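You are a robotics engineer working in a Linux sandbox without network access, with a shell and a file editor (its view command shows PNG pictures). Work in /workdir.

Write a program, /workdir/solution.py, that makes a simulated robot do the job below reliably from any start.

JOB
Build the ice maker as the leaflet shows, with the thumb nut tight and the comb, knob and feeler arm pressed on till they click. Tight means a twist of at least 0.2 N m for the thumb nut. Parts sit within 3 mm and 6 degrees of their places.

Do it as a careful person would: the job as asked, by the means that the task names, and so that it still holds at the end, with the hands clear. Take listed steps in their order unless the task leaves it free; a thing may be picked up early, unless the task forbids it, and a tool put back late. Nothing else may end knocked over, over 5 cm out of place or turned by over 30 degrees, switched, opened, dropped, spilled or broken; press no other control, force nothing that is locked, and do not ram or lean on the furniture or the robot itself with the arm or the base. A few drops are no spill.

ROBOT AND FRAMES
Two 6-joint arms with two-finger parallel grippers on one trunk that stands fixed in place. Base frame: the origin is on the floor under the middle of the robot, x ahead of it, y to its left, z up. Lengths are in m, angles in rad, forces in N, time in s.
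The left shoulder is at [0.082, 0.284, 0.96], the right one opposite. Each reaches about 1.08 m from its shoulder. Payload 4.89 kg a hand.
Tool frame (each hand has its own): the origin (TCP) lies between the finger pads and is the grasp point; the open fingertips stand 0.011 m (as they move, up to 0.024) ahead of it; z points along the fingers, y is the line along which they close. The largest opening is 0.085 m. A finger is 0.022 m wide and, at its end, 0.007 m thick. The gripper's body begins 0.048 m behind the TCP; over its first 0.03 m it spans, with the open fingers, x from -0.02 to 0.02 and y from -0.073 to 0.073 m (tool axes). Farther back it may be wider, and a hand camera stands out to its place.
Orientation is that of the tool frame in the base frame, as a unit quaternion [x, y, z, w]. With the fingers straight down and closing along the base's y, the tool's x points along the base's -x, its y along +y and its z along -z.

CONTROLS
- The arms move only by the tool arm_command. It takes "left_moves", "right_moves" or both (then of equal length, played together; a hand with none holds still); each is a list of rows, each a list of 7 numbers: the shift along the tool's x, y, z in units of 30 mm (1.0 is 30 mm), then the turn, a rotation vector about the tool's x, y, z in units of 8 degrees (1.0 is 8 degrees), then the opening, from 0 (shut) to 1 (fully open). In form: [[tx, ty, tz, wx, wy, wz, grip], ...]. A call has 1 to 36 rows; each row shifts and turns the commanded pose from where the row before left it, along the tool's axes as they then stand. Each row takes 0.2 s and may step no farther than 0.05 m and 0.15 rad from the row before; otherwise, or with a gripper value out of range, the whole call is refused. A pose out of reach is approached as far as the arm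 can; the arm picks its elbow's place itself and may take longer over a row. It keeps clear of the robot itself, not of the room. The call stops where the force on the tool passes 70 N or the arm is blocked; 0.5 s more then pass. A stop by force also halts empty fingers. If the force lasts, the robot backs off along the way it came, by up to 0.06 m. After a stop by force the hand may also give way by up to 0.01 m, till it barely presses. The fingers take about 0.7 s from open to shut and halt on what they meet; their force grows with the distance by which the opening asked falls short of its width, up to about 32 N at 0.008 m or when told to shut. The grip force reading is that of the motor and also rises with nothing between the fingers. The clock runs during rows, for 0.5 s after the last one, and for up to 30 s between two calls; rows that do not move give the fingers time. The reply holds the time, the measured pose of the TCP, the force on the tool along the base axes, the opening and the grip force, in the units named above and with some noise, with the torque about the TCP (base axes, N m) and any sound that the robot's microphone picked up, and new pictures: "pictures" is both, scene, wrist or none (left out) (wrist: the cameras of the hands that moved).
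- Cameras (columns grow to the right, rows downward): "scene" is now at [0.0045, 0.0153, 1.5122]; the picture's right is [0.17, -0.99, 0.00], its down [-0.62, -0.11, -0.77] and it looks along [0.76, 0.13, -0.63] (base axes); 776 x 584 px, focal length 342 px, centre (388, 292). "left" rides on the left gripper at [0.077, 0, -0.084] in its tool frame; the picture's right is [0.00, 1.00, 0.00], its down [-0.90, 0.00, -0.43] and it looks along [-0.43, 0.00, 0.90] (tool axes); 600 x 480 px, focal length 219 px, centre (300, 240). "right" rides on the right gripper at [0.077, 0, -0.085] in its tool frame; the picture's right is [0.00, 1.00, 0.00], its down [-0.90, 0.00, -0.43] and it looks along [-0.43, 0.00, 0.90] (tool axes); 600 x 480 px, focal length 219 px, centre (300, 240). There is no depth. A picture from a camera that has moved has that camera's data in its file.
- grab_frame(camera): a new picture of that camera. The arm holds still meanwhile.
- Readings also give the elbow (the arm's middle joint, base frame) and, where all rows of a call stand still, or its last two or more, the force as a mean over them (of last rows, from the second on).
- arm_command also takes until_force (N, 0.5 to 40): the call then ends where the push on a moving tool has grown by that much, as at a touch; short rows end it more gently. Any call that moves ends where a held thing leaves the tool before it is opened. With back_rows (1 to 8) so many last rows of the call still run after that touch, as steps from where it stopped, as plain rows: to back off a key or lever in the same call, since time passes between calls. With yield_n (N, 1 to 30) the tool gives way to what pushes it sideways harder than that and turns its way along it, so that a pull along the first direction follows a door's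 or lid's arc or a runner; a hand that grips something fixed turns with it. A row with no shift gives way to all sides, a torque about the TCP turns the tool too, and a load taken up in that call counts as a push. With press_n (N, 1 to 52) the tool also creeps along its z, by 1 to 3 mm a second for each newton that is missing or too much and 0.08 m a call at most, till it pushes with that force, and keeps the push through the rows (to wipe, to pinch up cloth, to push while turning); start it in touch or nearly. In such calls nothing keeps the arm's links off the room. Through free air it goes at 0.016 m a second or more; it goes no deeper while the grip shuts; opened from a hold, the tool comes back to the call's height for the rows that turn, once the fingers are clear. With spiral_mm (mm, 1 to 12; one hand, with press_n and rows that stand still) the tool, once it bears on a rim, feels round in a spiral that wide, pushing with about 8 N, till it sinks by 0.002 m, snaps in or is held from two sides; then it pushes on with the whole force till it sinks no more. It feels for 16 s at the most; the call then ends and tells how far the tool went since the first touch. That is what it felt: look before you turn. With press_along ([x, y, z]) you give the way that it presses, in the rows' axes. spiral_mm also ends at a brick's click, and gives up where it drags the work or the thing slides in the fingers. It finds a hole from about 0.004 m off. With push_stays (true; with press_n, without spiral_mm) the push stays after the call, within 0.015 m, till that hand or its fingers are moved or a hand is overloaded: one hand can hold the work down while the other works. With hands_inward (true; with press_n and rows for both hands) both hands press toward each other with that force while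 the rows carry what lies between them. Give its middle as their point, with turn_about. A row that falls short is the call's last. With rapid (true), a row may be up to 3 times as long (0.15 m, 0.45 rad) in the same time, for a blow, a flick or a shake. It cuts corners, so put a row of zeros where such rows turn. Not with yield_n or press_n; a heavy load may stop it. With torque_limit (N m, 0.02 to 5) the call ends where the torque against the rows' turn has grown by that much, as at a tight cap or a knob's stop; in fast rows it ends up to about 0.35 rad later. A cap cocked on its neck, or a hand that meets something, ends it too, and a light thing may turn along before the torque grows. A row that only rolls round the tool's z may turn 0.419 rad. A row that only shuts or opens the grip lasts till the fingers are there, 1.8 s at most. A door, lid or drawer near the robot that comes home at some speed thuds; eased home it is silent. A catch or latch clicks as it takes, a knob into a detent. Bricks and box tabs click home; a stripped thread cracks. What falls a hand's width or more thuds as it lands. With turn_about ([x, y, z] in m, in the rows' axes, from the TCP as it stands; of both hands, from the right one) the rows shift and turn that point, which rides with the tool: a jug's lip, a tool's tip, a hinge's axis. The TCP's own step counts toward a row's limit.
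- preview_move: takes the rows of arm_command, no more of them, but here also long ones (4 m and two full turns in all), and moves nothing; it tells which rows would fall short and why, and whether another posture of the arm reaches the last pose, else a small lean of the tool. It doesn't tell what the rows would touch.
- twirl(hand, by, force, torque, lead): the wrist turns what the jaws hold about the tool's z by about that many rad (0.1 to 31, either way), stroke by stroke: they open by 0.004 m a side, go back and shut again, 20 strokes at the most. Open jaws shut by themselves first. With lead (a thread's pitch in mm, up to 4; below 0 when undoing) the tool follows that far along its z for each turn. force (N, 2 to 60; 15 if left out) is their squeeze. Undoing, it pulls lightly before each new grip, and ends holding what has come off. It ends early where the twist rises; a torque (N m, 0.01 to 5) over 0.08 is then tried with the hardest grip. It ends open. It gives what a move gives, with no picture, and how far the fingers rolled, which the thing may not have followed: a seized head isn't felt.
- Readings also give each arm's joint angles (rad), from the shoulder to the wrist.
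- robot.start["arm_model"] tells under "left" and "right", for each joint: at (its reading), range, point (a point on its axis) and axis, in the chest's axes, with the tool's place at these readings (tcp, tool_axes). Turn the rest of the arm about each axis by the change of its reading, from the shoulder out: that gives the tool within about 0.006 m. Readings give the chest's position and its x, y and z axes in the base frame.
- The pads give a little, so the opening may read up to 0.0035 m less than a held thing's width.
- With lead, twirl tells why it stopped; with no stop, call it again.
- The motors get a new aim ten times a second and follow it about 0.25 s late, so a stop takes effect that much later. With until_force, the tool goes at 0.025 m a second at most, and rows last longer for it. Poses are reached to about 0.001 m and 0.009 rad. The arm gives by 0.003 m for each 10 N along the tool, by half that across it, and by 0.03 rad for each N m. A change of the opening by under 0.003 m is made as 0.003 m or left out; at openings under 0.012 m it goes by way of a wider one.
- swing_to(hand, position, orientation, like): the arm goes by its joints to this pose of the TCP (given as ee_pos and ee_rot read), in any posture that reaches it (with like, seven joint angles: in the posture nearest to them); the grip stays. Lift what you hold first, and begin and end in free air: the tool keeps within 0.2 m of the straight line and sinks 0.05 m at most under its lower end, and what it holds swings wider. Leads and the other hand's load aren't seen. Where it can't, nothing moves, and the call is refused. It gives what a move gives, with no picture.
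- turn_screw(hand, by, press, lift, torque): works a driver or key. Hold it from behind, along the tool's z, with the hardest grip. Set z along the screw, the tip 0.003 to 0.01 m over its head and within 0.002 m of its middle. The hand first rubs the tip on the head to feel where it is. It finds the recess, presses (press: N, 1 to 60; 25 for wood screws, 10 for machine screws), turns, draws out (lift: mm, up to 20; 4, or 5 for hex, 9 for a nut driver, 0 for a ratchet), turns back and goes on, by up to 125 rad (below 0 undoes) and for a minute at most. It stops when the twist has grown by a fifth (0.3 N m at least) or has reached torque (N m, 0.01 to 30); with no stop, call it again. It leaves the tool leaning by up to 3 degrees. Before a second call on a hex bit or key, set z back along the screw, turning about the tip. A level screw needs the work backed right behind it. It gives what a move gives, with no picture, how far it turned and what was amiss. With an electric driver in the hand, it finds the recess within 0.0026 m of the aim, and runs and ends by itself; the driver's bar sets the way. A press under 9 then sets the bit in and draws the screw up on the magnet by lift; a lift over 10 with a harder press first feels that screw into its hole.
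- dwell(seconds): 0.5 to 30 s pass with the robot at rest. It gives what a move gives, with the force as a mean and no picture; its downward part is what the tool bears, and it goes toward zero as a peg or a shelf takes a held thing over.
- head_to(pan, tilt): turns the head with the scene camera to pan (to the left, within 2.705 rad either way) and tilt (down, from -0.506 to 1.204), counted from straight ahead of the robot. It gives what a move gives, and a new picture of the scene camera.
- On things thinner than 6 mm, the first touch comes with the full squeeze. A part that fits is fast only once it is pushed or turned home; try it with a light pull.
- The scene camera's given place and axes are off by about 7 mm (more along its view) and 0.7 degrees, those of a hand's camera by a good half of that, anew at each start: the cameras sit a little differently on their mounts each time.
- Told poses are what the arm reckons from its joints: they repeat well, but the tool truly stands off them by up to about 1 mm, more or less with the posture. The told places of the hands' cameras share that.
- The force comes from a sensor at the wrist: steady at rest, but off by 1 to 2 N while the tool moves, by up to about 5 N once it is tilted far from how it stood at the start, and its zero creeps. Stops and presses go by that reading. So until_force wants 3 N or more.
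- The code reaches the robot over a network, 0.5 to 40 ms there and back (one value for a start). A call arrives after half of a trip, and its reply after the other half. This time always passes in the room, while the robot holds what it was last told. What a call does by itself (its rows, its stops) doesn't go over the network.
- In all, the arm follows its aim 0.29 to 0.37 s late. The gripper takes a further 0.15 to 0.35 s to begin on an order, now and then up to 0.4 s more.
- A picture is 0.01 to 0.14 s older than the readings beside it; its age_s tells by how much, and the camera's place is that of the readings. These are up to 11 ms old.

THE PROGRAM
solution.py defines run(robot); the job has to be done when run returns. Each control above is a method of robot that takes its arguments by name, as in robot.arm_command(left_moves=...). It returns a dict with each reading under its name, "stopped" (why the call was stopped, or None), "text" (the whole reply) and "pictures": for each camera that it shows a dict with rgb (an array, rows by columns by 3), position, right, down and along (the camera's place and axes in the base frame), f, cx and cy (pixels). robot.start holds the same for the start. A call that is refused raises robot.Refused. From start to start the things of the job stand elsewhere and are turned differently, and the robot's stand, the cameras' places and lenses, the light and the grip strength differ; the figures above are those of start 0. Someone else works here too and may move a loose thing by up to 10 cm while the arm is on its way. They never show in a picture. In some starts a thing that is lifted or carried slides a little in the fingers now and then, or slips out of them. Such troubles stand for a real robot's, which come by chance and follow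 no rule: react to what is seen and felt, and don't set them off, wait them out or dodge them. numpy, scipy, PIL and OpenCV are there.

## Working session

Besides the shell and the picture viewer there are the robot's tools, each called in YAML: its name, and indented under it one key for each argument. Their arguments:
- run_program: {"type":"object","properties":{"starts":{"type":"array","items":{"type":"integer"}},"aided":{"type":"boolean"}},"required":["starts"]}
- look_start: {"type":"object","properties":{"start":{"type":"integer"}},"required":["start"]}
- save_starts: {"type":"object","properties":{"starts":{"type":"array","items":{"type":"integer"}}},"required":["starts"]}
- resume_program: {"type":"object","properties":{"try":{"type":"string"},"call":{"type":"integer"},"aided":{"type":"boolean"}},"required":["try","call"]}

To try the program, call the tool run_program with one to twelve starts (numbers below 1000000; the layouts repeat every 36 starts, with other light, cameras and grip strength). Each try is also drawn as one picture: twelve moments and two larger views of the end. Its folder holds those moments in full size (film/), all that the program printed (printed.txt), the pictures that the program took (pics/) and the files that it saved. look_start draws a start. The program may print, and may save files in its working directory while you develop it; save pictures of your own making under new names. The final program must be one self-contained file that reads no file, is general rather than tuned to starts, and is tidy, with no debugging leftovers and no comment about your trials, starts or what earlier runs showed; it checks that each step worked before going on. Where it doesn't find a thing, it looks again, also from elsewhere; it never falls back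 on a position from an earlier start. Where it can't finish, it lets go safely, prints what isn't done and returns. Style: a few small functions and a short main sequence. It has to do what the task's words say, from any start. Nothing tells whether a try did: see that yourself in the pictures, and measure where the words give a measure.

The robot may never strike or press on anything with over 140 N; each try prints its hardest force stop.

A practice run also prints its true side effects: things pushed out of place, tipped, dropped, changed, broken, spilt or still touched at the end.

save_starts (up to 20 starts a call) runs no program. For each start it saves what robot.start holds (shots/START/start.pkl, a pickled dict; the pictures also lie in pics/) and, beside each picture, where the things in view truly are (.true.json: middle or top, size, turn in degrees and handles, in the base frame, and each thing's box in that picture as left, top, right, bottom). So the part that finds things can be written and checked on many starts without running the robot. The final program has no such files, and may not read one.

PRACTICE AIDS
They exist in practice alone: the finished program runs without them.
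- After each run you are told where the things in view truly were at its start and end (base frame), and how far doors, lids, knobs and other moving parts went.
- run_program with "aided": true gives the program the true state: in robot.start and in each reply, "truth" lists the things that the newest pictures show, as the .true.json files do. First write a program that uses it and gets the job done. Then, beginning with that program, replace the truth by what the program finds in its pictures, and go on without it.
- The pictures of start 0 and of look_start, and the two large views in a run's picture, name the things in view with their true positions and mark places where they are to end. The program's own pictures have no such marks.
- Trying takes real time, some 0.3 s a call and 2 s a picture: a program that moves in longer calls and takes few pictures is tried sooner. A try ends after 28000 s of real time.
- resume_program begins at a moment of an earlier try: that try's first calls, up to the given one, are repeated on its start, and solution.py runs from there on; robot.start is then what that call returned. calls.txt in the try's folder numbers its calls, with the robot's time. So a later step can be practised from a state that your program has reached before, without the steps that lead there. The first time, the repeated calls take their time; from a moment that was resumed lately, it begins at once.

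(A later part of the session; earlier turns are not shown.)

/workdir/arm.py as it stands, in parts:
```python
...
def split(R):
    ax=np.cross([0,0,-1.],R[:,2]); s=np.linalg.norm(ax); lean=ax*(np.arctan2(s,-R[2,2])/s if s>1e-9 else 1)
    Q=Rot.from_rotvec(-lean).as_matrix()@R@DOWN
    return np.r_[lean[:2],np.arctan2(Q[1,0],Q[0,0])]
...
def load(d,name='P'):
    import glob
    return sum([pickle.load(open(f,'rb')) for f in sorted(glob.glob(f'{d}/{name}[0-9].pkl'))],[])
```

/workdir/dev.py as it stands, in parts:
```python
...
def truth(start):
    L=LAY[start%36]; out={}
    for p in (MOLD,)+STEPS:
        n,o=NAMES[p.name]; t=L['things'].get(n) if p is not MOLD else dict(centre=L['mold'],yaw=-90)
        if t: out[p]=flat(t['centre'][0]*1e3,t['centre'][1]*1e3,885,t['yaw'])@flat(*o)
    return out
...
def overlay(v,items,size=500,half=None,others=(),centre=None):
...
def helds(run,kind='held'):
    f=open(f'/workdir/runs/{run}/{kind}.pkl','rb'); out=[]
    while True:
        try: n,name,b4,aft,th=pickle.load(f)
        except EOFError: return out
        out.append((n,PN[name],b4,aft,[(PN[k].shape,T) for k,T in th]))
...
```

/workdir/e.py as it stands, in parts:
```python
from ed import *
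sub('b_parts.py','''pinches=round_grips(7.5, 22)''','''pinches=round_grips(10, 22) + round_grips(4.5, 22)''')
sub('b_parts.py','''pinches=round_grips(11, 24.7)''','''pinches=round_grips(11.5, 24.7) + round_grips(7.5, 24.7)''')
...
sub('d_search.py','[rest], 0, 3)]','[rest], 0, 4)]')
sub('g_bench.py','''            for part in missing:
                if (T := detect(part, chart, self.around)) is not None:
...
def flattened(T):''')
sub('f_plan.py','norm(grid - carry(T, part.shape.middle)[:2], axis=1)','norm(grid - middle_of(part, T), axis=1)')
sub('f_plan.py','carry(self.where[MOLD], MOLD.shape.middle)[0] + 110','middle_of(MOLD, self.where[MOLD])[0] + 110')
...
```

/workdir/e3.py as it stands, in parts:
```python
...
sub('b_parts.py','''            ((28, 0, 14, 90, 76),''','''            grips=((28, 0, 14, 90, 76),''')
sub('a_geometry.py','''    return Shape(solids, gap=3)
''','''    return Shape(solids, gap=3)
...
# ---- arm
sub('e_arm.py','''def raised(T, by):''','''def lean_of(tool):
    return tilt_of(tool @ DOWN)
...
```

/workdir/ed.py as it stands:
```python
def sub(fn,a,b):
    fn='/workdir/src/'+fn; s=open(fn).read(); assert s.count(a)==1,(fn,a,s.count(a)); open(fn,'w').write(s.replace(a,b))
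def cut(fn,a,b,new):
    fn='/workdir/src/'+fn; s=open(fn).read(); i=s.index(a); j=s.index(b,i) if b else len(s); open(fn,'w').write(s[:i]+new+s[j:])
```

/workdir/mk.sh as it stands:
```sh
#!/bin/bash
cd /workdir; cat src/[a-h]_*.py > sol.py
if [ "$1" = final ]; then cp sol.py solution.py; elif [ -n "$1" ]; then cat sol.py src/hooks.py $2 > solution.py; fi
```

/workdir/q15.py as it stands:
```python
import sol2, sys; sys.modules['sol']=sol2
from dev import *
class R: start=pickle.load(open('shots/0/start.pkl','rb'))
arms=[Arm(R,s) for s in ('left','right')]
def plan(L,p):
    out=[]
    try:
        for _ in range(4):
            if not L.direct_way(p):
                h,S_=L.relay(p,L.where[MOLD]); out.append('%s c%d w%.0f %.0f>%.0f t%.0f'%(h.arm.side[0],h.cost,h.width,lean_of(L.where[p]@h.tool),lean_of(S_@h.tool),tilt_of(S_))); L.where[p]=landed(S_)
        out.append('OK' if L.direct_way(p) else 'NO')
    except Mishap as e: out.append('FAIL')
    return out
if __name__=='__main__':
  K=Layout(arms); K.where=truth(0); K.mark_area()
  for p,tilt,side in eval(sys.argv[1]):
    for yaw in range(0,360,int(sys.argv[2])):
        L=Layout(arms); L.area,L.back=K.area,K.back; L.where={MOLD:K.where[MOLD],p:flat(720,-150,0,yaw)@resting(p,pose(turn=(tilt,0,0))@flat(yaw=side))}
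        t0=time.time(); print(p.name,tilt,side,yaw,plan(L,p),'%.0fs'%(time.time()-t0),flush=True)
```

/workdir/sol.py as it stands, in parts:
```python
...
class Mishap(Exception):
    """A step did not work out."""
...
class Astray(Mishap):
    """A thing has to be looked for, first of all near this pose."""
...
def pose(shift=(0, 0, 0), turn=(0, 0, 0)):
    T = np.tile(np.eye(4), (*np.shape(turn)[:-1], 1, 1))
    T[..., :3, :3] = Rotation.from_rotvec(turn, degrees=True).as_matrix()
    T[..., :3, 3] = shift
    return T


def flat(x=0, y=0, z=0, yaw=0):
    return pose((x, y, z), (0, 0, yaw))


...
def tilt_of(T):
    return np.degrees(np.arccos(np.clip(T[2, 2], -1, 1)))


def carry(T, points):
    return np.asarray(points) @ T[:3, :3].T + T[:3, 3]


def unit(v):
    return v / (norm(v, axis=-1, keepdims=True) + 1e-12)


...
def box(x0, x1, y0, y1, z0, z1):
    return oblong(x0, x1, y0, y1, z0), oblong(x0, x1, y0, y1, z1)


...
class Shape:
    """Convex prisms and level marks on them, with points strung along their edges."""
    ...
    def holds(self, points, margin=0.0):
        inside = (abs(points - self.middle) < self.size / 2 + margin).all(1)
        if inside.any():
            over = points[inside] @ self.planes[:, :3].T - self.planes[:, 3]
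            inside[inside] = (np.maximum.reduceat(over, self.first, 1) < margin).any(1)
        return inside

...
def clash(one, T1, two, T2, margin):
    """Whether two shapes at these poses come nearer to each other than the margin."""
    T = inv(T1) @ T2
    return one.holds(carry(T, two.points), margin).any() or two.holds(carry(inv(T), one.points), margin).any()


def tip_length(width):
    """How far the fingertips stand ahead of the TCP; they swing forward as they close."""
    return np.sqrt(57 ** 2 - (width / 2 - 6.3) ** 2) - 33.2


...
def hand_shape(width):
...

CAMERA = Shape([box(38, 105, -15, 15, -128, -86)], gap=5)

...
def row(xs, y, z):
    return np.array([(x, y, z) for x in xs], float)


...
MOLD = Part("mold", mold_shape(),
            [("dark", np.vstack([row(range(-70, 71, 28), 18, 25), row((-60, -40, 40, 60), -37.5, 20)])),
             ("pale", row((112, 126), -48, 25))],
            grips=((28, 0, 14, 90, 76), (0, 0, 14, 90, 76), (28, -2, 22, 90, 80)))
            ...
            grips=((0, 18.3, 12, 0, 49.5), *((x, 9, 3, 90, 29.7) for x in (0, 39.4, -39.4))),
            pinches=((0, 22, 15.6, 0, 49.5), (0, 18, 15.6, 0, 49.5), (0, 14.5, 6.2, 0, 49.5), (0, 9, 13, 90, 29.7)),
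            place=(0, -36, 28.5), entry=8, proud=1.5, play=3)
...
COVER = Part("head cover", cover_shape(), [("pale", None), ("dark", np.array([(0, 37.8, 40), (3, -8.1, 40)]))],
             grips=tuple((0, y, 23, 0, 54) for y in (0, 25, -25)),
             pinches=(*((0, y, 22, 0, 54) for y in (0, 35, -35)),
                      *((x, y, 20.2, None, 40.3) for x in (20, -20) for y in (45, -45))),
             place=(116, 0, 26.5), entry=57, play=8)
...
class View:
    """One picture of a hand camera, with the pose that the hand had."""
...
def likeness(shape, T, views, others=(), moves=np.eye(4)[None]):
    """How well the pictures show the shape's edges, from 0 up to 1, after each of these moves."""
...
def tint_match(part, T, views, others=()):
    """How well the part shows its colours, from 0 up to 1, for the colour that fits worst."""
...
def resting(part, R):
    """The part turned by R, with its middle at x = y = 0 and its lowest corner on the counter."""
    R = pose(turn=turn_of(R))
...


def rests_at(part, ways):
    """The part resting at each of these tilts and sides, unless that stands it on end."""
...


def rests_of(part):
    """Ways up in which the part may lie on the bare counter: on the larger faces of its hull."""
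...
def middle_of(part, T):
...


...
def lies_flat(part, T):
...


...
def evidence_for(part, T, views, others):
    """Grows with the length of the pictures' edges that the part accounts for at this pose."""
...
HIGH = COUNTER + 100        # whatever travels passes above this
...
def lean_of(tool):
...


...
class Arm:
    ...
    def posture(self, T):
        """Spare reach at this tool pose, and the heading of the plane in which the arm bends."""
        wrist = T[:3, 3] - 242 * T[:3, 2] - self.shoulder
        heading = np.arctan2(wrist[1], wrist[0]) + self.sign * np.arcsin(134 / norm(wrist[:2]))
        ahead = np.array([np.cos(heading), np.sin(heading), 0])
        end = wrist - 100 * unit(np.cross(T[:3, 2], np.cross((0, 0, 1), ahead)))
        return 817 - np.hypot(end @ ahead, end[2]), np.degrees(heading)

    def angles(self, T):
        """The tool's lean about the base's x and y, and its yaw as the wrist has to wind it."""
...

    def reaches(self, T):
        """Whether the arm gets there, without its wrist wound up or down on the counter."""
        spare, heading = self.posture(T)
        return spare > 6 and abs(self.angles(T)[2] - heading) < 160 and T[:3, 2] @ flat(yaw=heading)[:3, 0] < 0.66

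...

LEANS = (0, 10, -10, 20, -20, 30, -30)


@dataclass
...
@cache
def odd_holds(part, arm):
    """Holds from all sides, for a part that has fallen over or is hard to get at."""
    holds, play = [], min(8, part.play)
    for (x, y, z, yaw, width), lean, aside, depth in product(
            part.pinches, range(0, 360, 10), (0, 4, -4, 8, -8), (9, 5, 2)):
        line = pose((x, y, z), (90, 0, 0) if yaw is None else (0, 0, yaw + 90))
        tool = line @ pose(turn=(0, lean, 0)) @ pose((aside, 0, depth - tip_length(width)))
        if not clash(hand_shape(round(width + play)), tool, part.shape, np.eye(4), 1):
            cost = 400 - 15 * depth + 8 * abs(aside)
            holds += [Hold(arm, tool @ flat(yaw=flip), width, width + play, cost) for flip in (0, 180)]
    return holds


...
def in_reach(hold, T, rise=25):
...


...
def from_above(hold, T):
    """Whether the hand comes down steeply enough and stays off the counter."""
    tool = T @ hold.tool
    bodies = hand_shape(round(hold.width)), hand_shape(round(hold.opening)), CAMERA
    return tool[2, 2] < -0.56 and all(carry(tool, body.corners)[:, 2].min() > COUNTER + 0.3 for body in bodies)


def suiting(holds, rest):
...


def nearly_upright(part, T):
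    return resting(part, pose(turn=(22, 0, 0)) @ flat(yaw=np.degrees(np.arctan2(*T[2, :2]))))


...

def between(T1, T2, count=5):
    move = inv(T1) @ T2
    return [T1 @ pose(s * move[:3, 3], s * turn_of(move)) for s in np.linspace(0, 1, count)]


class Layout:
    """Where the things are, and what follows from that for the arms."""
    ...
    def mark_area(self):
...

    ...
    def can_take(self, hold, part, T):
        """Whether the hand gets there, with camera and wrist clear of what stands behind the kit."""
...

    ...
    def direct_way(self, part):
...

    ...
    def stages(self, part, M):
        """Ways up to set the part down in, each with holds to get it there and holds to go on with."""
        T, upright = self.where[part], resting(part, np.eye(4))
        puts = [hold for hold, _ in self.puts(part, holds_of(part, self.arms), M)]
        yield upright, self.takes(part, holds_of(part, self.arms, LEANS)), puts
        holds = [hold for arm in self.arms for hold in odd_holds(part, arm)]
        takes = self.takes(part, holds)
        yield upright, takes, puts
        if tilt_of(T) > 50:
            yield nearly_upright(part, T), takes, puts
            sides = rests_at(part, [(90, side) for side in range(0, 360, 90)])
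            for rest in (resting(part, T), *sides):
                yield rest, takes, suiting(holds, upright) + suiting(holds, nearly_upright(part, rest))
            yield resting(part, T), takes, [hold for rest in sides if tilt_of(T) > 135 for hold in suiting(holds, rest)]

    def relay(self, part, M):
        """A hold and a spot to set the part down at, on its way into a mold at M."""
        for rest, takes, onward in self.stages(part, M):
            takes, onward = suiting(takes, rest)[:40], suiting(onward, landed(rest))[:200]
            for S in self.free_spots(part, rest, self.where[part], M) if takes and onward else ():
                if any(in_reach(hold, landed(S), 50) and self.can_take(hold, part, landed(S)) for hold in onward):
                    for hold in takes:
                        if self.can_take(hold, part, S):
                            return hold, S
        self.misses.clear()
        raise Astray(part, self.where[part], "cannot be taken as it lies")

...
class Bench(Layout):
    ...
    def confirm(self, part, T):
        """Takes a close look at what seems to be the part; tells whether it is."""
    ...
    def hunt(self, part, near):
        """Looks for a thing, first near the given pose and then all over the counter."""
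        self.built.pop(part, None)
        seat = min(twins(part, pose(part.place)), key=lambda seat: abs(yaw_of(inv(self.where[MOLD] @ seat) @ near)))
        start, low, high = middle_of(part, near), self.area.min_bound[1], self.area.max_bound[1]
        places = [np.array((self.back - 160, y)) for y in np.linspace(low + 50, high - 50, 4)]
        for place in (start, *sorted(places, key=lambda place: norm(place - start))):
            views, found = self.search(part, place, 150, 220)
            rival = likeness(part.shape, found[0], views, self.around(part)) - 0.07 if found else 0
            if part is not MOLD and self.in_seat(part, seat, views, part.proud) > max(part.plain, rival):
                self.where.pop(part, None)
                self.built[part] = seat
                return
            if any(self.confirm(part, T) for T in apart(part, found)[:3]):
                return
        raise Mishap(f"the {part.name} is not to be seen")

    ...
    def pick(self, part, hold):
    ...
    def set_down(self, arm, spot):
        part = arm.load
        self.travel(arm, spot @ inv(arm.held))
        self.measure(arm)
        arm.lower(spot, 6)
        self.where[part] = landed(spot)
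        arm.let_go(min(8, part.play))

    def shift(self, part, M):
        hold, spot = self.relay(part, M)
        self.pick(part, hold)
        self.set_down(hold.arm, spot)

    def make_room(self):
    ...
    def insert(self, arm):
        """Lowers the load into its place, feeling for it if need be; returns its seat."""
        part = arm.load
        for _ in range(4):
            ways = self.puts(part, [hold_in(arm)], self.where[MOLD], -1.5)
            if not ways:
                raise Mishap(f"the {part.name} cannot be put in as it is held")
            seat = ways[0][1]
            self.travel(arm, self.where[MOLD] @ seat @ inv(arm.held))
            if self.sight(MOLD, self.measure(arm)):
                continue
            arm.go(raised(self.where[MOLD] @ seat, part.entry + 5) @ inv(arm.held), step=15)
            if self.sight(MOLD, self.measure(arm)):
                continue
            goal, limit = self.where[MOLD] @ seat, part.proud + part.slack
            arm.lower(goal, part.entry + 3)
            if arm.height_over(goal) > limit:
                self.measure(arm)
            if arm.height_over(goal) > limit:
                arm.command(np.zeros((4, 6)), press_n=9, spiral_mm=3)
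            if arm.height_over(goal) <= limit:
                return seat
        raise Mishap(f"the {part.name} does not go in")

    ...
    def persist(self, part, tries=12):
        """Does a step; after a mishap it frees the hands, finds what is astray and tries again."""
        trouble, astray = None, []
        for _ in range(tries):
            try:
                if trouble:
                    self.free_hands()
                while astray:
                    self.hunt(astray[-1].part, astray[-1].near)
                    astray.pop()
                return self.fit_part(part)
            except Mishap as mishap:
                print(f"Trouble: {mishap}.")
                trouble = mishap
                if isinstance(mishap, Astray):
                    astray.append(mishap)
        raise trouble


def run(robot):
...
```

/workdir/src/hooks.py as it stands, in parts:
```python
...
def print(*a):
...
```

View /workdir/t1.png

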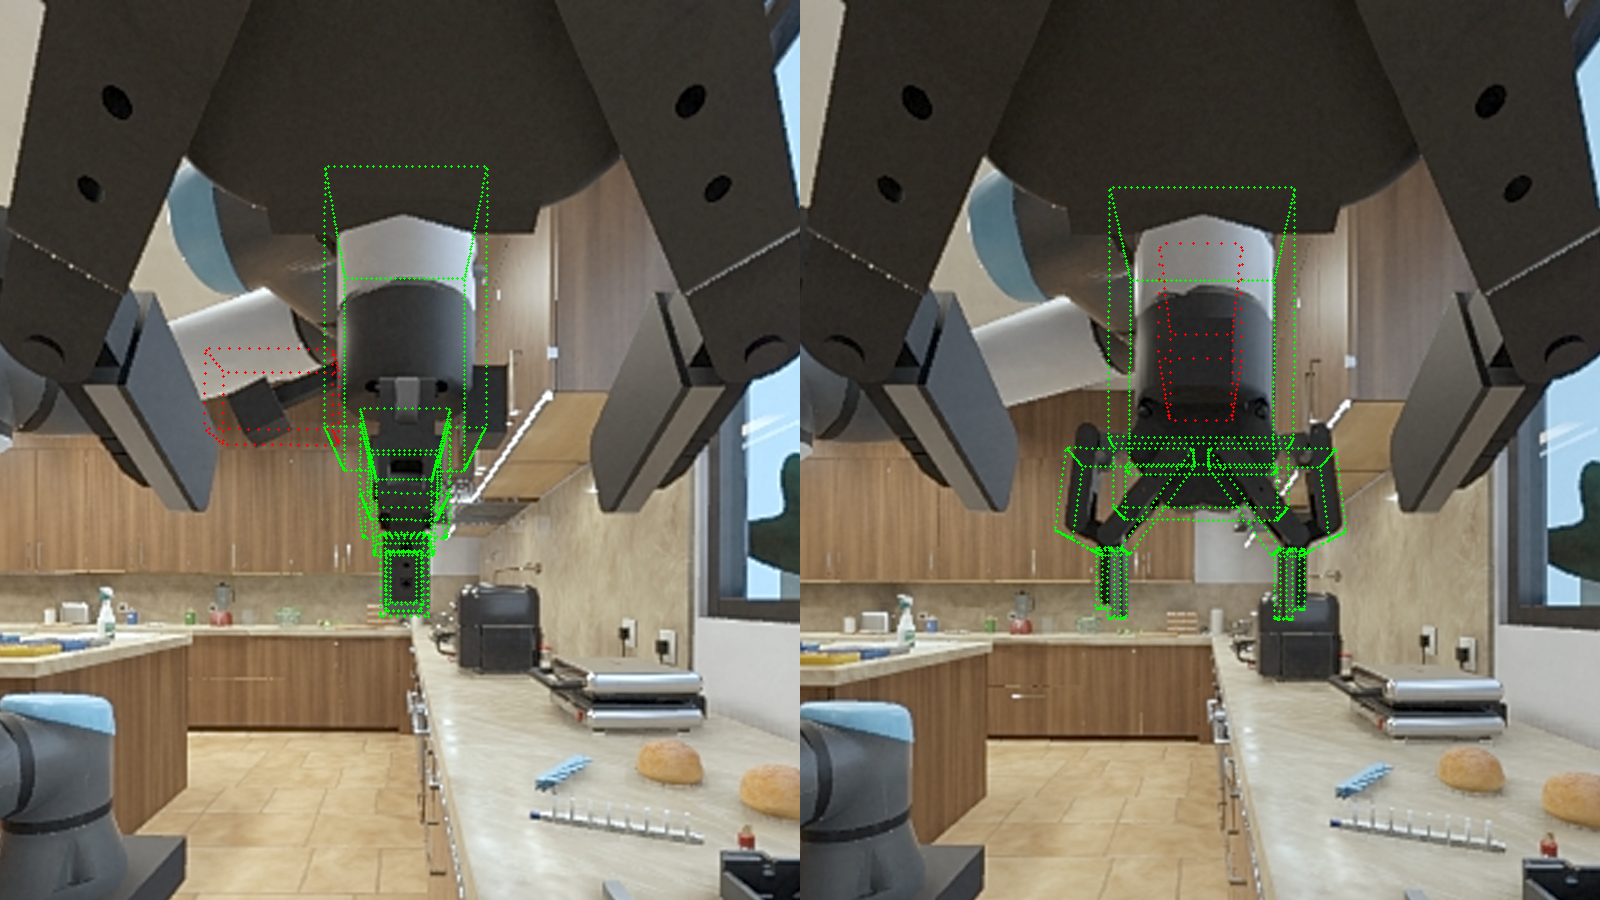

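```bash
cd /workdir; cat > t1.py <<'E'
from dev import *
run='033_start4'
import itertools
def views_n(run,N):
    V=[]
    for fn in sorted(glob.glob(f'/workdir/runs/{run}/views*.pkl'),key=lambda s:int(s.split('views')[-1][:-4])):
        f=open(fn,'rb')
        while len(V)<N:
            try: p,tcp,m,w=pickle.load(f)
            except EOFError: break
            p['rgb']=cv2.imdecode(p['rgb'],1); V.append(View(p,tcp,m,w))
    return V
V=views_n(run,75); H=[h for h in helds(run,'sight') if h[1] is COVER and h[0]<75]
out=[]
for n,p,b4,aft,th in H:
    F=aft@flat(yaw=180)
    print(n,round(tilt_of(aft)),[ (round(float(likeness(p.shape,T,[V[n]],th)),2),round(tint_match(p,T,[V[n]],th),2),round(evidence_for(p,T,[V[n]],th))) for T in (aft,F)])
    out.append(overlay(V[n],[(p.shape,aft)],350))
out=out[2:10]; out+= [0*out[0]]*(8-len(out))
cv2.imwrite('t1.png',np.vstack([np.hstack(out[:4]),np.hstack(out[4:])]))
E
python t1.py
```

```text
43 0 [(0.97, 1, 157), (0.71, np.float64(0.0), 0)]
44 0 [(0.92, 1, 156), (0.66, np.float64(0.0), 0)]
51 90 [(0.79, 0.8, 56), (0.79, 0.8, 56)]
52 90 [(0.65, 0.8, 40), (0.65, 0.8, 40)]
54 90 [(0.65, np.float64(0.93), 90), (0.74, 1, 102)]
55 90 [(0.6, np.float64(0.9), 78), (0.66, 1, 87)]
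57 0 [(0.66, np.float64(0.65), 70), (0.64, np.float64(0.0), 0)]
58 0 [(0.65, np.float64(0.65), 72), (0.65, np.float64(0.65), 73)]
72 0 [(0.74, np.float64(0.65), 81), (0.67, np.float64(0.0), 0)]
73 0 [(0.69, np.float64(0.65), 80), (0.68, np.float64(0.65), 79)]
```

View /workdir/t1.png

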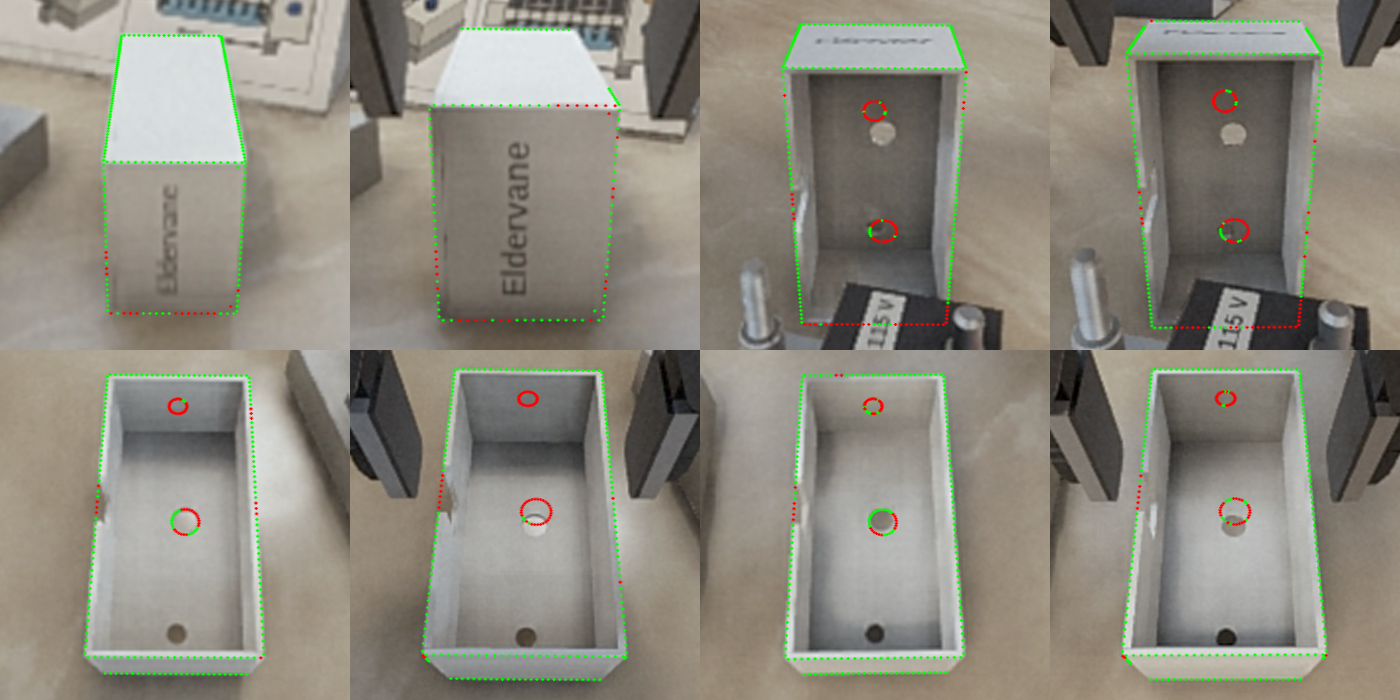

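```bash
cd /workdir; cp -r src src_old5; python - <<'E'
from ed import *
sub('a_geometry.py','CAMERA = Shape([box(38, 105, -15, 15, -128, -86)], gap=5)','''# The camera, the block opposite it and the knuckles, with the room that they sweep as the hand advances.
BULK = Shape([box(-59, 100, -18, 18, -200, -82), box(-19, 19, -72, 72, -200, -78)], gap=5)''')
s=open('src/f_plan.py').read().replace('CAMERA','BULK'); open('src/f_plan.py','w').write(s)
sub('b_parts.py','row((-60, -40, 40, 60), -37.5, 20)','row((-60, -40, 40, 60), -38, 20)')
sub('b_parts.py','pinches=((0, 22, 15.6, 0, 49.5), (0, 18, 15.6, 0, 49.5), (0, 14.5, 6.2, 0, 49.5), (0, 9, 13, 90, 29.7)),','pinches=((0, 22, 15.6, 0, 49.5), (0, 18, 15.6, 0, 49.5), (0, 18.3, 14.4, 0, 49.5), (0, 9, 13, 90, 29.7)),')
sub('f_plan.py','''        if not clash(hand_shape(round(width + play)), tool, part.shape, np.eye(4), 1):
''','''        if bearing(part, tool, width) > 10 and not clash(hand_shape(round(width + play)), tool, part.shape, np.eye(4), 1):
''')
sub('f_plan.py','''@cache
def odd_holds''','''def bearing(part, tool, width):
    """The area, in square mm, on which the worse placed of the two pads bears on the part."""
    pad = np.mgrid[-10:11, :1, -19.5:0].reshape(3, -1).T
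    return min(part.shape.holds(carry(tool, pad + (0, y, tip_length(width)))).sum()
               for y in (width / 2 - 0.8, 0.8 - width / 2))


@cache
def odd_holds''')
sub('f_plan.py','tool[2, 2] < -0.56 and','lean_of(tool) < 61 and')
cut('f_plan.py','def nearly_upright','def between','''def tipped(part, T, tilt):
    """The part resting at this tilt, toward the same side as at T."""
    return resting(part, pose(turn=unit(np.cross((0, 0, 1), T[:3, 2])) * (tilt - tilt_of(T))) @ T)


def landed(part, T):
    """How the part comes to lie when it is let go of at T."""
    tilt = {NEARLY_UPRIGHT: 0, NEARLY_SIDEWAYS: 90}.get(round(tilt_of(T)), tilt_of(T))
    return flat(*middle_of(part, T)) @ tipped(part, T, tilt)


''')
sub('f_plan.py','LEANS = (0, 10, -10, 20, -20, 30, -30)\n','LEANS = (0, 10, -10, 20, -20, 30, -30)\nNEARLY_UPRIGHT, NEARLY_SIDEWAYS = 22, 120       # tilts from which a part tips on by itself\n')
cut('f_plan.py','            yield nearly_upright(part, T), takes, puts','    def relay','''            yield tipped(part, T, NEARLY_UPRIGHT), takes, puts
            sides = rests_at(part, product((90, NEARLY_SIDEWAYS), range(0, 360, 90)))
            for rest in (resting(part, T), *sides):
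                yield rest, takes, suiting(holds, upright) + suiting(holds, tipped(part, rest, NEARLY_UPRIGHT))
            yield resting(part, T), takes, [hold for rest in sides if tilt_of(T) > 135 for hold in suiting(holds, rest)]

''')
sub('f_plan.py','suiting(onward, landed(rest))','suiting(onward, landed(part, rest))')
sub('f_plan.py','''                if any(in_reach(hold, landed(S), 50) and self.can_take(hold, part, landed(S)) for hold in onward):''','''                after = landed(part, S)
                if any(in_reach(hold, after, 50) and self.can_take(hold, part, after) for hold in onward):''')
sub('g_bench.py','landed(spot)','landed(part, spot)')
sub('g_bench.py','nearly_upright(part, T)','tipped(part, T, NEARLY_UPRIGHT)')
sub('g_bench.py','''        hold, spot = self.relay(part, M)
        self.pick(part, hold)
        self.set_down(hold.arm, spot)
''','''        """Takes a part and sets it down elsewhere; one that had fallen over is then looked at anew."""
        hold, spot = self.relay(part, M)
        fallen = not lies_flat(part, self.where[part])
        self.pick(part, hold)
        self.set_down(hold.arm, spot)
        if fallen and not self.confirm(part, self.where[part]):
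            raise Astray(part, spot, "is not where it was set down")
''')
sub('g_bench.py','raise Mishap(f"the {part.name} does not go in")','raise Astray(part, self.where[MOLD], "does not go in")')
sub('g_bench.py','''        self.built.pop(part, None)
        seat =''','''        self.built.pop(part, None)
        near = self.where.get(part, near)
        seat =''')
sub('g_bench.py','''                if isinstance(mishap, Astray):
                    astray.append(mishap)
''','''                if isinstance(mishap, Astray):
                    astray.append(mishap)
                elif not isinstance(mishap, Moved):
                    astray.append(Astray(MOLD, self.where[MOLD], "may have been pushed"))
''')
sub('e_arm.py','''        """Spare reach at this tool pose, and the heading of the plane in which the arm bends."""''','''        """Spare reach at this tool pose, heading of the arm's plane, and height of the forearm's end."""''')
sub('e_arm.py','np.degrees(heading)\n','np.degrees(heading), self.shoulder[2] + end[2]\n')
sub('e_arm.py','''        spare, heading = self.posture(T)
        return spare > 6 and abs(self.angles(T)[2] - heading) < 160 and T[:3, 2] @ flat(yaw=heading)[:3, 0] < 0.66''','''        spare, heading, height = self.posture(T)
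        return (spare > 6 and height > HIGH + 10 and abs(self.angles(T)[2] - heading) < 160
                and T[:3, 2] @ flat(yaw=heading)[:3, 0] < 0.66)''')
E
./mk.sh; cp sol.py sol2.py; grep -n "CAMERA\|nearly_upright" src/* dev.py; cat > q16.py <<'E'
from q15 import *
K=Layout(arms); K.where=truth(0); K.mark_area()
def plan(L,p):
    out=[]
    try:
        for _ in range(4):
            if not L.direct_way(p):
                h,S_=L.relay(p,L.where[MOLD]); out.append('%s a%d w%.0f %.0f>%.0f t%.0f'%(h.arm.side[0],bearing(p,h.tool,h.width),h.width,lean_of(L.where[p]@h.tool),lean_of(S_@h.tool),tilt_of(S_))); L.where[p]=landed(p,S_)
        out.append('OK' if L.direct_way(p) else 'NO')
    except Mishap as e: out.append('FAIL')
    return out
for p in eval(sys.argv[1]):
  for rest in rests_of(p)[:7]:
    if tilt_of(rest)<1: continue
    for yaw in (20,140,260):
        L=Layout(arms); L.area,L.back=K.area,K.back; L.where={MOLD:K.where[MOLD],p:flat(720,-150,0,yaw)@rest}
        t0=time.time(); print(p.name[-6:],round(tilt_of(rest)),round(np.degrees(np.arctan2(*rest[2,:2]))),yaw,*plan(L,p),'%.0fs'%(time.time()-t0),sep=' | ',flush=True)
E
export OMP_NUM_THREADS=1; (timeout 560 python q16.py "(RAKE,COMB,FEELER,THERMOSTAT,NUT)" > qa.txt 2>&1 & timeout 560 python q16.py "(KNOB,CUP,MODULE,COVER)" > qb.txt 2>&1; wait); cat qa.txt qb.txt
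```

```text
r rake | 109 | 0 | 20 | r a29 w24 49>60 t0 | OK | 3s
r rake | 109 | 0 | 140 | l a24 w24 1>1 t109 | l a29 w24 49>60 t0 | OK | 0s
r rake | 109 | 0 | 260 | r a29 w24 49>60 t0 | OK | 0s
r rake | 109 | -180 | 20 | r a29 w24 49>60 t0 | OK | 0s
r rake | 109 | -180 | 140 | r a24 w24 1>1 t109 | l a12 w24 29>58 t22 | OK | 0s
r rake | 109 | -180 | 260 | l a12 w24 29>58 t22 | OK | 0s
r rake | 90 | -180 | 20 | r a29 w24 30>60 t0 | OK | 0s
r rake | 90 | -180 | 140 | l a86 w24 20>48 t22 | OK | 0s
r rake | 90 | -180 | 260 | r a29 w24 30>60 t0 | OK | 0s
r rake | 90 | 0 | 20 | r a29 w24 30>60 t0 | OK | 0s
r rake | 90 | 0 | 140 | l a69 w24 10>58 t22 | OK | 0s
r rake | 90 | 0 | 260 | r a38 w24 40>50 t0 | OK | 0s
r rake | 180 | 0 | 20 | r a225 w12 0>0 t180 | r a225 w12 0>0 t180 | r a225 w12 0>0 t180 | r a225 w12 0>0 t180 | NO | 7s
r rake | 180 | 0 | 140 | r a225 w12 0>0 t180 | r a225 w12 0>0 t180 | r a225 w12 0>0 t180 | r a225 w12 0>0 t180 | NO | 7s
r rake | 180 | 0 | 260 | r a225 w12 0>0 t180 | r a225 w12 0>0 t180 | l a225 w12 0>0 t180 | r a225 w12 0>0 t180 | NO | 7s
r rake | 109 | -15 | 20 | r a24 w24 14>14 t109 | r a29 w24 51>60 t0 | OK | 0s
r rake | 109 | -15 | 140 | r a54 w24 32>59 t22 | OK | 0s
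r rake | 109 | -15 | 260 | l a40 w24 51>60 t0 | OK | 0s
r comb | 39 | -180 | 20 | r a15 w50 1>40 t0 | OK | 2s
r comb | 39 | -180 | 140 | r a15 w50 1>40 t0 | OK | 0s
r comb | 39 | -180 | 260 | r a15 w50 1>40 t0 | OK | 0s
r comb | 180 | 0 | 20 | r a32 w50 0>0 t180 | r a32 w50 0>0 t180 | r a32 w50 0>0 t180 | r a32 w50 0>0 t180 | NO | 0s
r comb | 180 | 0 | 140 | l a32 w50 0>0 t180 | r a32 w50 0>0 t180 | r a32 w50 0>0 t180 | r a32 w50 0>0 t180 | NO | 0s
r comb | 180 | 0 | 260 | r a32 w50 0>0 t180 | r a32 w50 0>0 t180 | r a32 w50 0>0 t180 | r a32 w50 0>0 t180 | NO | 0s
r comb | 90 | 0 | 20 | r a9 w50 60>30 t0 | OK | 0s
r comb | 90 | 0 | 140 | l a12 w50 0>0 t90 | l a11 w50 40>50 t0 | OK | 0s
r comb | 90 | 0 | 260 | r a11 w50 40>50 t0 | OK | 0s
r comb | 90 | -180 | 20 | FAIL | 0s
r comb | 90 | -180 | 140 | FAIL | 0s
r comb | 90 | -180 | 260 | FAIL | 0s
er arm | 90 | 0 | 20 | r a45 w16 30>60 t0 | OK | 2s
er arm | 90 | 0 | 140 | l a45 w16 30>60 t0 | OK | 0s
er arm | 90 | 0 | 260 | r a45 w16 30>60 t0 | OK | 0s
er arm | 90 | 180 | 20 | r a45 w16 30>60 t0 | OK | 0s
er arm | 90 | 180 | 140 | r a12 w16 40>40 t90 | r a45 w16 30>60 t0 | OK | 0s
er arm | 90 | 180 | 260 | r a45 w16 30>60 t0 | OK | 0s
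er arm | 178 | 90 | 20 | l a12 w16 50>40 t90 | r a40 w16 50>40 t0 | OK | 1s
er arm | 178 | 90 | 140 | r a12 w16 50>40 t90 | r a45 w16 30>60 t0 | OK | 1s
er arm | 178 | 90 | 260 | r a12 w16 50>40 t90 | r a45 w16 30>60 t0 | OK | 1s
er arm | 180 | 0 | 20 | r a231 w6 0>0 t180 | r a231 w6 0>0 t180 | r a252 w15 0>0 t180 | r a231 w6 0>0 t180 | NO | 4s
er arm | 180 | 0 | 140 | r a231 w6 0>0 t180 | r a252 w15 0>0 t180 | r a231 w6 0>0 t180 | r a231 w6 0>0 t180 | NO | 4s
er arm | 180 | 0 | 260 | r a252 w15 0>0 t180 | r a231 w6 0>0 t180 | l a252 w15 0>0 t180 | r a231 w6 0>0 t180 | NO | 4s
mostat | 119 | 0 | 20 | r a56 w16 49>48 t22 | OK | 7s
mostat | 119 | 0 | 140 | l a91 w16 1>1 t119 | l a56 w16 49>48 t22 | OK | 3s
mostat | 119 | 0 | 260 | r a56 w16 49>48 t22 | OK | 1s
mostat | 180 | 0 | 20 | r a98 w16 0>0 t180 | r a98 w16 0>0 t180 | r a98 w16 0>0 t180 | r a98 w16 0>0 t180 | NO | 22s
mostat | 180 | 0 | 140 | r a98 w16 0>0 t180 | r a98 w16 0>0 t180 | r a98 w16 0>0 t180 | r a98 w16 0>0 t180 | NO | 22s
mostat | 180 | 0 | 260 | r a98 w16 0>0 t180 | r a98 w16 0>0 t180 | r a98 w16 0>0 t180 | r a98 w16 0>0 t180 | NO | 22s
mostat | 110 | 90 | 20 | r a44 w16 50>38 t22 | OK | 2s
mostat | 110 | 90 | 140 | r a90 w16 0>0 t110 | r a39 w16 60>28 t22 | OK | 3s
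mostat | 110 | 90 | 260 | r a56 w16 40>48 t22 | OK | 1s
mostat | 90 | 96 | 20 | r a31 w16 60>30 t0 | OK | 1s
mostat | 90 | 96 | 140 | l a55 w16 22>48 t22 | OK | 1s
mostat | 90 | 96 | 260 | l a29 w16 11>58 t22 | OK | 1s
mostat | 90 | 129 | 20 | r a31 w16 60>30 t0 | OK | 1s
mostat | 90 | 129 | 140 | l a54 w16 21>48 t22 | OK | 1s
mostat | 90 | 129 | 260 | l a55 w16 22>48 t22 | OK | 1s
mostat | 90 | 6 | 20 | r a31 w16 60>30 t0 | OK | 1s
mostat | 90 | 6 | 140 | r a35 w16 41>28 t22 | OK | 1s
mostat | 90 | 6 | 260 | r a61 w16 11>58 t22 | OK | 1s
mb nut | 180 | 0 | 20 | r a90 w25 0>0 t180 | r a90 w25 0>0 t180 | r a90 w25 0>0 t180 | r a90 w25 0>0 t180 | NO | 39s
mb nut | 180 | 0 | 140 | r a90 w25 0>0 t180 | r a90 w25 0>0 t180 | r a90 w25 0>0 t180 | r a90 w25 0>0 t180 | NO | 27s
mb nut | 180 | 0 | 260 | r a90 w25 0>0 t180 | r a90 w25 0>0 t180 | r a90 w25 0>0 t180 | r a90 w25 0>0 t180 | NO | 27s
mb nut | 90 | 1 | 20 | r a68 w25 60>30 t0 | OK | 1s
mb nut | 90 | 1 | 140 | r a67 w25 24>49 t22 | OK | 3s
mb nut | 90 | 1 | 260 | r a66 w25 30>60 t0 | OK | 3s
mb nut | 40 | 1 | 20 | r a68 w25 10>30 t0 | OK | 1s
mb nut | 40 | 1 | 140 | r a68 w25 10>30 t0 | OK | 1s
mb nut | 40 | 1 | 260 | r a88 w25 30>10 t0 | OK | 1s
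e knob | 180 | 0 | 20 | r a117 w22 0>0 t180 | r a117 w22 0>0 t180 | r a117 w22 0>0 t180 | r a117 w22 0>0 t180 | NO | 36s
e knob | 180 | 0 | 140 | r a117 w22 0>0 t180 | r a117 w22 0>0 t180 | r a117 w22 0>0 t180 | r a117 w22 0>0 t180 | NO | 28s
e knob | 180 | 0 | 260 | r a117 w22 0>0 t180 | r a117 w22 0>0 t180 | r a117 w22 0>0 t180 | r a117 w22 0>0 t180 | NO | 30s
e knob | 90 | 1 | 20 | r a55 w22 60>30 t0 | OK | 3s
e knob | 90 | 1 | 140 | r a76 w22 24>49 t22 | OK | 4s
e knob | 90 | 1 | 260 | r a64 w22 30>60 t0 | OK | 4s
e knob | 130 | 1 | 20 | r a86 w22 50>58 t22 | OK | 5s
e knob | 130 | 1 | 140 | l a123 w22 0>0 t130 | l a86 w22 50>58 t22 | OK | 9s
e knob | 130 | 1 | 260 | r a123 w22 0>0 t130 | r a77 w22 60>48 t22 | OK | 9s
ll cup | 180 | 0 | 20 | r a420 w38 0>0 t180 | r a420 w38 0>0 t180 | r a64 w44 0>0 t180 | r a420 w38 0>0 t180 | NO | 6s
ll cup | 180 | 0 | 140 | r a420 w38 0>0 t180 | r a64 w44 0>0 t180 | r a420 w38 0>0 t180 | r a420 w38 0>0 t180 | NO | 4s
ll cup | 180 | 0 | 260 | r a64 w44 0>0 t180 | r a420 w38 0>0 t180 | r a420 w38 0>0 t180 | r a64 w44 0>0 t180 | NO | 5s
ll cup | 90 | 90 | 20 | r a381 w38 60>30 t0 | OK | 0s
ll cup | 90 | 90 | 140 | r a420 w38 10>58 t22 | OK | 1s
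ll cup | 90 | 90 | 260 | r a420 w38 30>60 t0 | OK | 1s
ll cup | 58 | -90 | 20 | r a381 w38 28>30 t0 | OK | 0s
ll cup | 58 | -90 | 140 | r a381 w38 28>30 t0 | OK | 0s
ll cup | 58 | -90 | 260 | r a420 w38 48>10 t0 | OK | 0s
ll cup | 90 | 0 | 20 | r a65 w44 30>60 t0 | OK | 1s
ll cup | 90 | 0 | 140 | l a62 w44 10>58 t22 | OK | 1s
ll cup | 90 | 0 | 260 | r a65 w44 30>60 t0 | OK | 1s
ll cup | 90 | -180 | 20 | r a65 w44 30>60 t0 | OK | 1s
ll cup | 90 | -180 | 140 | l a65 w44 20>48 t22 | OK | 1s
ll cup | 90 | -180 | 260 | r a65 w44 30>60 t0 | OK | 1s
ll cup | 76 | 90 | 20 | r a381 w38 46>30 t0 | OK | 0s
ll cup | 76 | 90 | 140 | r a420 w38 26>50 t0 | OK | 1s
ll cup | 76 | 90 | 260 | r a381 w38 46>30 t0 | OK | 0s
module | 90 | -90 | 20 | r a408 w40 60>30 t0 | OK | 0s
module | 90 | -90 | 140 | l a420 w40 30>60 t0 | OK | 3s
module | 90 | -90 | 260 | r a419 w40 30>60 t0 | OK | 1s
module | 90 | 0 | 20 | r a150 w45 30>60 t0 | OK | 1s
module | 90 | 0 | 140 | l a150 w45 30>60 t0 | OK | 1s
module | 90 | 0 | 260 | r a150 w45 30>60 t0 | OK | 1s
module | 90 | -180 | 20 | r a141 w36 60>30 t0 | OK | 0s
module | 90 | -180 | 140 | l a150 w45 30>60 t0 | OK | 1s
module | 90 | -180 | 260 | r a150 w45 30>60 t0 | OK | 1s
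module | 153 | -180 | 20 | r a120 w45 57>60 t90 | r a141 w36 60>30 t0 | OK | 1s
module | 153 | -180 | 140 | l a120 w45 57>60 t90 | l a150 w45 30>60 t0 | OK | 2s
module | 153 | -180 | 260 | r a162 w45 3>60 t90 | r a141 w36 60>30 t0 | OK | 1s
module | 135 | -90 | 20 | r a420 w40 55>58 t22 | OK | 1s
module | 135 | -90 | 140 | r a420 w40 5>5 t135 | r a312 w40 55>58 t22 | OK | 2s
module | 135 | -90 | 260 | r a420 w40 5>5 t135 | r a420 w40 55>58 t22 | OK | 1s
module | 135 | 90 | 20 | r a420 w40 55>58 t22 | OK | 1s
module | 135 | 90 | 140 | r a420 w40 5>5 t135 | r a312 w40 55>58 t22 | OK | 2s
module | 135 | 90 | 260 | r a420 w40 5>5 t135 | r a420 w40 55>58 t22 | OK | 1s
 cover | 180 | 0 | 20 | l a420 w54 0>0 t180 | l a420 w54 0>0 t180 | l a420 w54 0>0 t180 | r a420 w54 0>0 t180 | NO | 10s
 cover | 180 | 0 | 140 | l a420 w54 0>0 t180 | r a420 w54 0>0 t180 | r a420 w54 0>0 t180 | l a420 w54 0>0 t180 | NO | 7s
 cover | 180 | 0 | 260 | r a420 w54 0>0 t180 | r a420 w54 0>0 t180 | r a420 w54 0>0 t180 | r a420 w54 0>0 t180 | NO | 6s
 cover | 90 | -90 | 20 | r a62 w40 30>60 t90 | l a310 w54 60>30 t0 | OK | 2s
 cover | 90 | -90 | 140 | l a62 w40 30>60 t90 | r a310 w54 60>30 t0 | OK | 2s
 cover | 90 | -90 | 260 | r a62 w40 30>60 t90 | l a310 w54 60>30 t0 | OK | 2s
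 cover | 90 | 90 | 20 | r a62 w40 30>60 t90 | r a408 w54 30>60 t0 | OK | 3s
 cover | 90 | 90 | 140 | r a38 w40 30>60 t90 | l a310 w54 60>30 t0 | OK | 2s
 cover | 90 | 90 | 260 | r a62 w40 30>60 t90 | l a310 w54 60>30 t0 | OK | 2s
 cover | 90 | 0 | 20 | r a310 w54 60>30 t0 | OK | 0s
 cover | 90 | 0 | 140 | r a416 w54 30>60 t0 | OK | 2s
 cover | 90 | 0 | 260 | r a420 w54 40>50 t0 | OK | 2s
 cover | 90 | -180 | 20 | r a310 w54 60>30 t0 | OK | 0s
 cover | 90 | -180 | 140 | r a416 w54 30>60 t0 | OK | 1s
 cover | 90 | -180 | 260 | r a420 w54 40>50 t0 | OK | 2s
```

```bash
cd /workdir; python - <<'E'
from ed import *
sub('f_plan.py','''    return resting(part, pose(turn=unit(np.cross((0, 0, 1), T[:3, 2])) * (tilt - tilt_of(T))) @ T)
''','''    side = flat(yaw=np.degrees(np.arctan2(*T[2, :2])))
    return resting(part, T @ inv(side) @ pose(turn=(tilt - tilt_of(T), 0, 0)) @ side)
''')
sub('f_plan.py','lean_of(tool) < 61','lean_of(tool) < 56')
sub('f_plan.py','= 22, 120 ','= 22, 125 ')
E
./mk.sh; cp sol.py sol2.py; sed -i 's/for rest in rests_of(p)\[:7\]:/for rest in rests_of(p)[:5]:/; s/for yaw in (20,140,260):/for yaw in (20,200):/' q16.py
export OMP_NUM_THREADS=1; (timeout 560 python q16.py "(RAKE,COMB,FEELER,THERMOSTAT,NUT)" > qa.txt 2>&1 & timeout 560 python q16.py "(KNOB,CUP,MODULE,COVER)" > qb.txt 2>&1; wait); cat qa.txt qb.txt | sed 's/ | /|/g'
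```

```text
r rake|109|0|20|r a23 w24 39>48 t22|OK|3s
r rake|109|0|200|r a23 w24 39>48 t22|OK|0s
r rake|109|-180|20|r a23 w24 39>48 t22|OK|0s
r rake|109|-180|200|r a23 w24 39>48 t22|OK|0s
r rake|90|-180|20|r a38 w24 40>50 t0|OK|0s
r rake|90|-180|200|r a38 w24 40>50 t0|OK|0s
r rake|90|0|20|r a38 w24 40>50 t0|OK|0s
r rake|90|0|200|r a38 w24 40>50 t0|OK|0s
r comb|39|-180|20|r a15 w50 1>40 t0|OK|2s
r comb|39|-180|200|r a15 w50 1>40 t0|OK|0s
r comb|180|0|20|r a24 w50 0>55 t125|r a11 w50 40>50 t0|OK|1s
r comb|180|0|200|r a32 w50 0>55 t125|r a11 w50 40>50 t0|OK|1s
r comb|90|0|20|r a11 w50 40>50 t0|OK|0s
r comb|90|0|200|r a11 w50 40>50 t0|OK|0s
r comb|90|-180|20|FAIL|0s
r comb|90|-180|200|FAIL|0s
er arm|90|0|20|r a45 w16 30>38 t22|OK|3s
er arm|90|0|200|r a40 w16 40>50 t0|OK|0s
er arm|90|180|20|r a40 w16 40>50 t0|OK|0s
er arm|90|180|200|r a40 w16 40>50 t0|OK|0s
er arm|178|90|20|l a12 w16 50>40 t90|r a40 w16 50>40 t0|OK|1s
er arm|178|90|200|l a12 w16 50>40 t90|r a45 w16 30>38 t22|OK|1s
er arm|180|0|20|l a12 w16 50>40 t90|r a40 w16 40>50 t0|OK|1s
er arm|180|0|200|r a12 w16 50>40 t90|r a40 w16 40>50 t0|OK|1s
mostat|119|0|20|r a56 w16 49>48 t22|OK|7s
mostat|119|0|200|r a56 w16 49>48 t22|OK|1s
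mostat|180|0|20|r a84 w16 0>55 t125|r a36 w16 50>40 t0|OK|10s
mostat|180|0|200|r a84 w16 0>55 t125|r a36 w16 50>40 t0|OK|10s
mostat|110|90|20|r a44 w16 50>38 t22|OK|2s
mostat|110|90|200|l a56 w16 40>48 t22|OK|2s
mostat|90|96|20|r a56 w16 50>18 t22|OK|1s
mostat|90|96|200|r a35 w16 41>28 t22|OK|1s
mb nut|180|0|20|r a32 w25 40>50 t90|r a65 w25 40>50 t0|OK|20s
mb nut|180|0|200|r a32 w25 40>50 t90|r a65 w25 40>50 t0|OK|10s
mb nut|90|1|20|r a65 w25 40>50 t0|OK|3s
mb nut|90|1|200|r a65 w25 40>50 t0|OK|3s
mb nut|40|1|20|r a68 w25 10>30 t0|OK|1s
mb nut|40|1|200|r a68 w25 10>30 t0|OK|1s
e knob|180|0|20|r a63 w22 40>50 t90|r a61 w22 50>40 t0|OK|22s
e knob|180|0|200|r a63 w22 40>50 t90|r a61 w22 50>40 t0|OK|12s
e knob|90|1|20|r a61 w22 50>40 t0|OK|4s
e knob|90|1|200|r a61 w22 50>40 t0|OK|4s
e knob|130|1|20|r a65 w22 0>40 t90|r a61 w22 50>40 t0|OK|10s
e knob|130|1|200|r a65 w22 0>40 t90|r a61 w22 50>40 t0|OK|9s
ll cup|180|0|20|r a52 w44 40>50 t90|r a66 w44 40>50 t0|OK|3s
ll cup|180|0|200|r a53 w44 40>50 t90|r a66 w44 40>50 t0|OK|2s
ll cup|90|90|20|r a420 w38 50>40 t0|OK|1s
ll cup|90|90|200|r a420 w38 40>50 t0|OK|1s
ll cup|58|-90|20|r a381 w38 28>30 t0|OK|0s
ll cup|58|-90|200|r a381 w38 28>30 t0|OK|0s
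ll cup|90|0|20|r a66 w44 40>50 t0|OK|1s
ll cup|90|0|200|r a66 w44 40>50 t0|OK|1s
ll cup|90|-180|20|r a66 w44 40>50 t0|OK|1s
ll cup|90|-180|200|r a66 w44 40>50 t0|OK|1s
module|90|-90|20|r a419 w40 40>50 t0|OK|2s
module|90|-90|200|r a419 w40 40>50 t0|OK|1s
module|90|0|20|r a146 w45 40>50 t0|OK|1s
module|90|0|200|r a146 w45 40>50 t0|OK|1s
module|90|-180|20|r a146 w45 40>50 t0|OK|1s
module|90|-180|200|r a146 w45 40>50 t0|OK|1s
module|153|-180|20|r a420 w40 47>50 t90|l a419 w40 40>50 t0|OK|2s
module|153|-180|200|l a159 w45 13>50 t90|r a146 w45 40>50 t0|OK|2s
 cover|180|0|20|r a420 w54 40>50 t90|r a420 w54 40>50 t0|OK|6s
 cover|180|0|200|r a420 w54 40>50 t90|r a420 w54 40>50 t0|OK|3s
 cover|90|-90|20|r a60 w40 40>50 t90|l a416 w54 50>40 t0|OK|3s
 cover|90|-90|200|l a60 w40 40>50 t90|r a420 w54 40>50 t0|OK|3s
 cover|90|90|20|r a60 w40 40>50 t90|r a409 w54 40>50 t0|OK|3s
 cover|90|90|200|l a60 w40 50>40 t90|r a420 w54 40>50 t0|OK|3s
 cover|90|0|20|r a420 w54 40>50 t0|OK|1s
 cover|90|0|200|r a420 w54 40>50 t0|OK|1s
```

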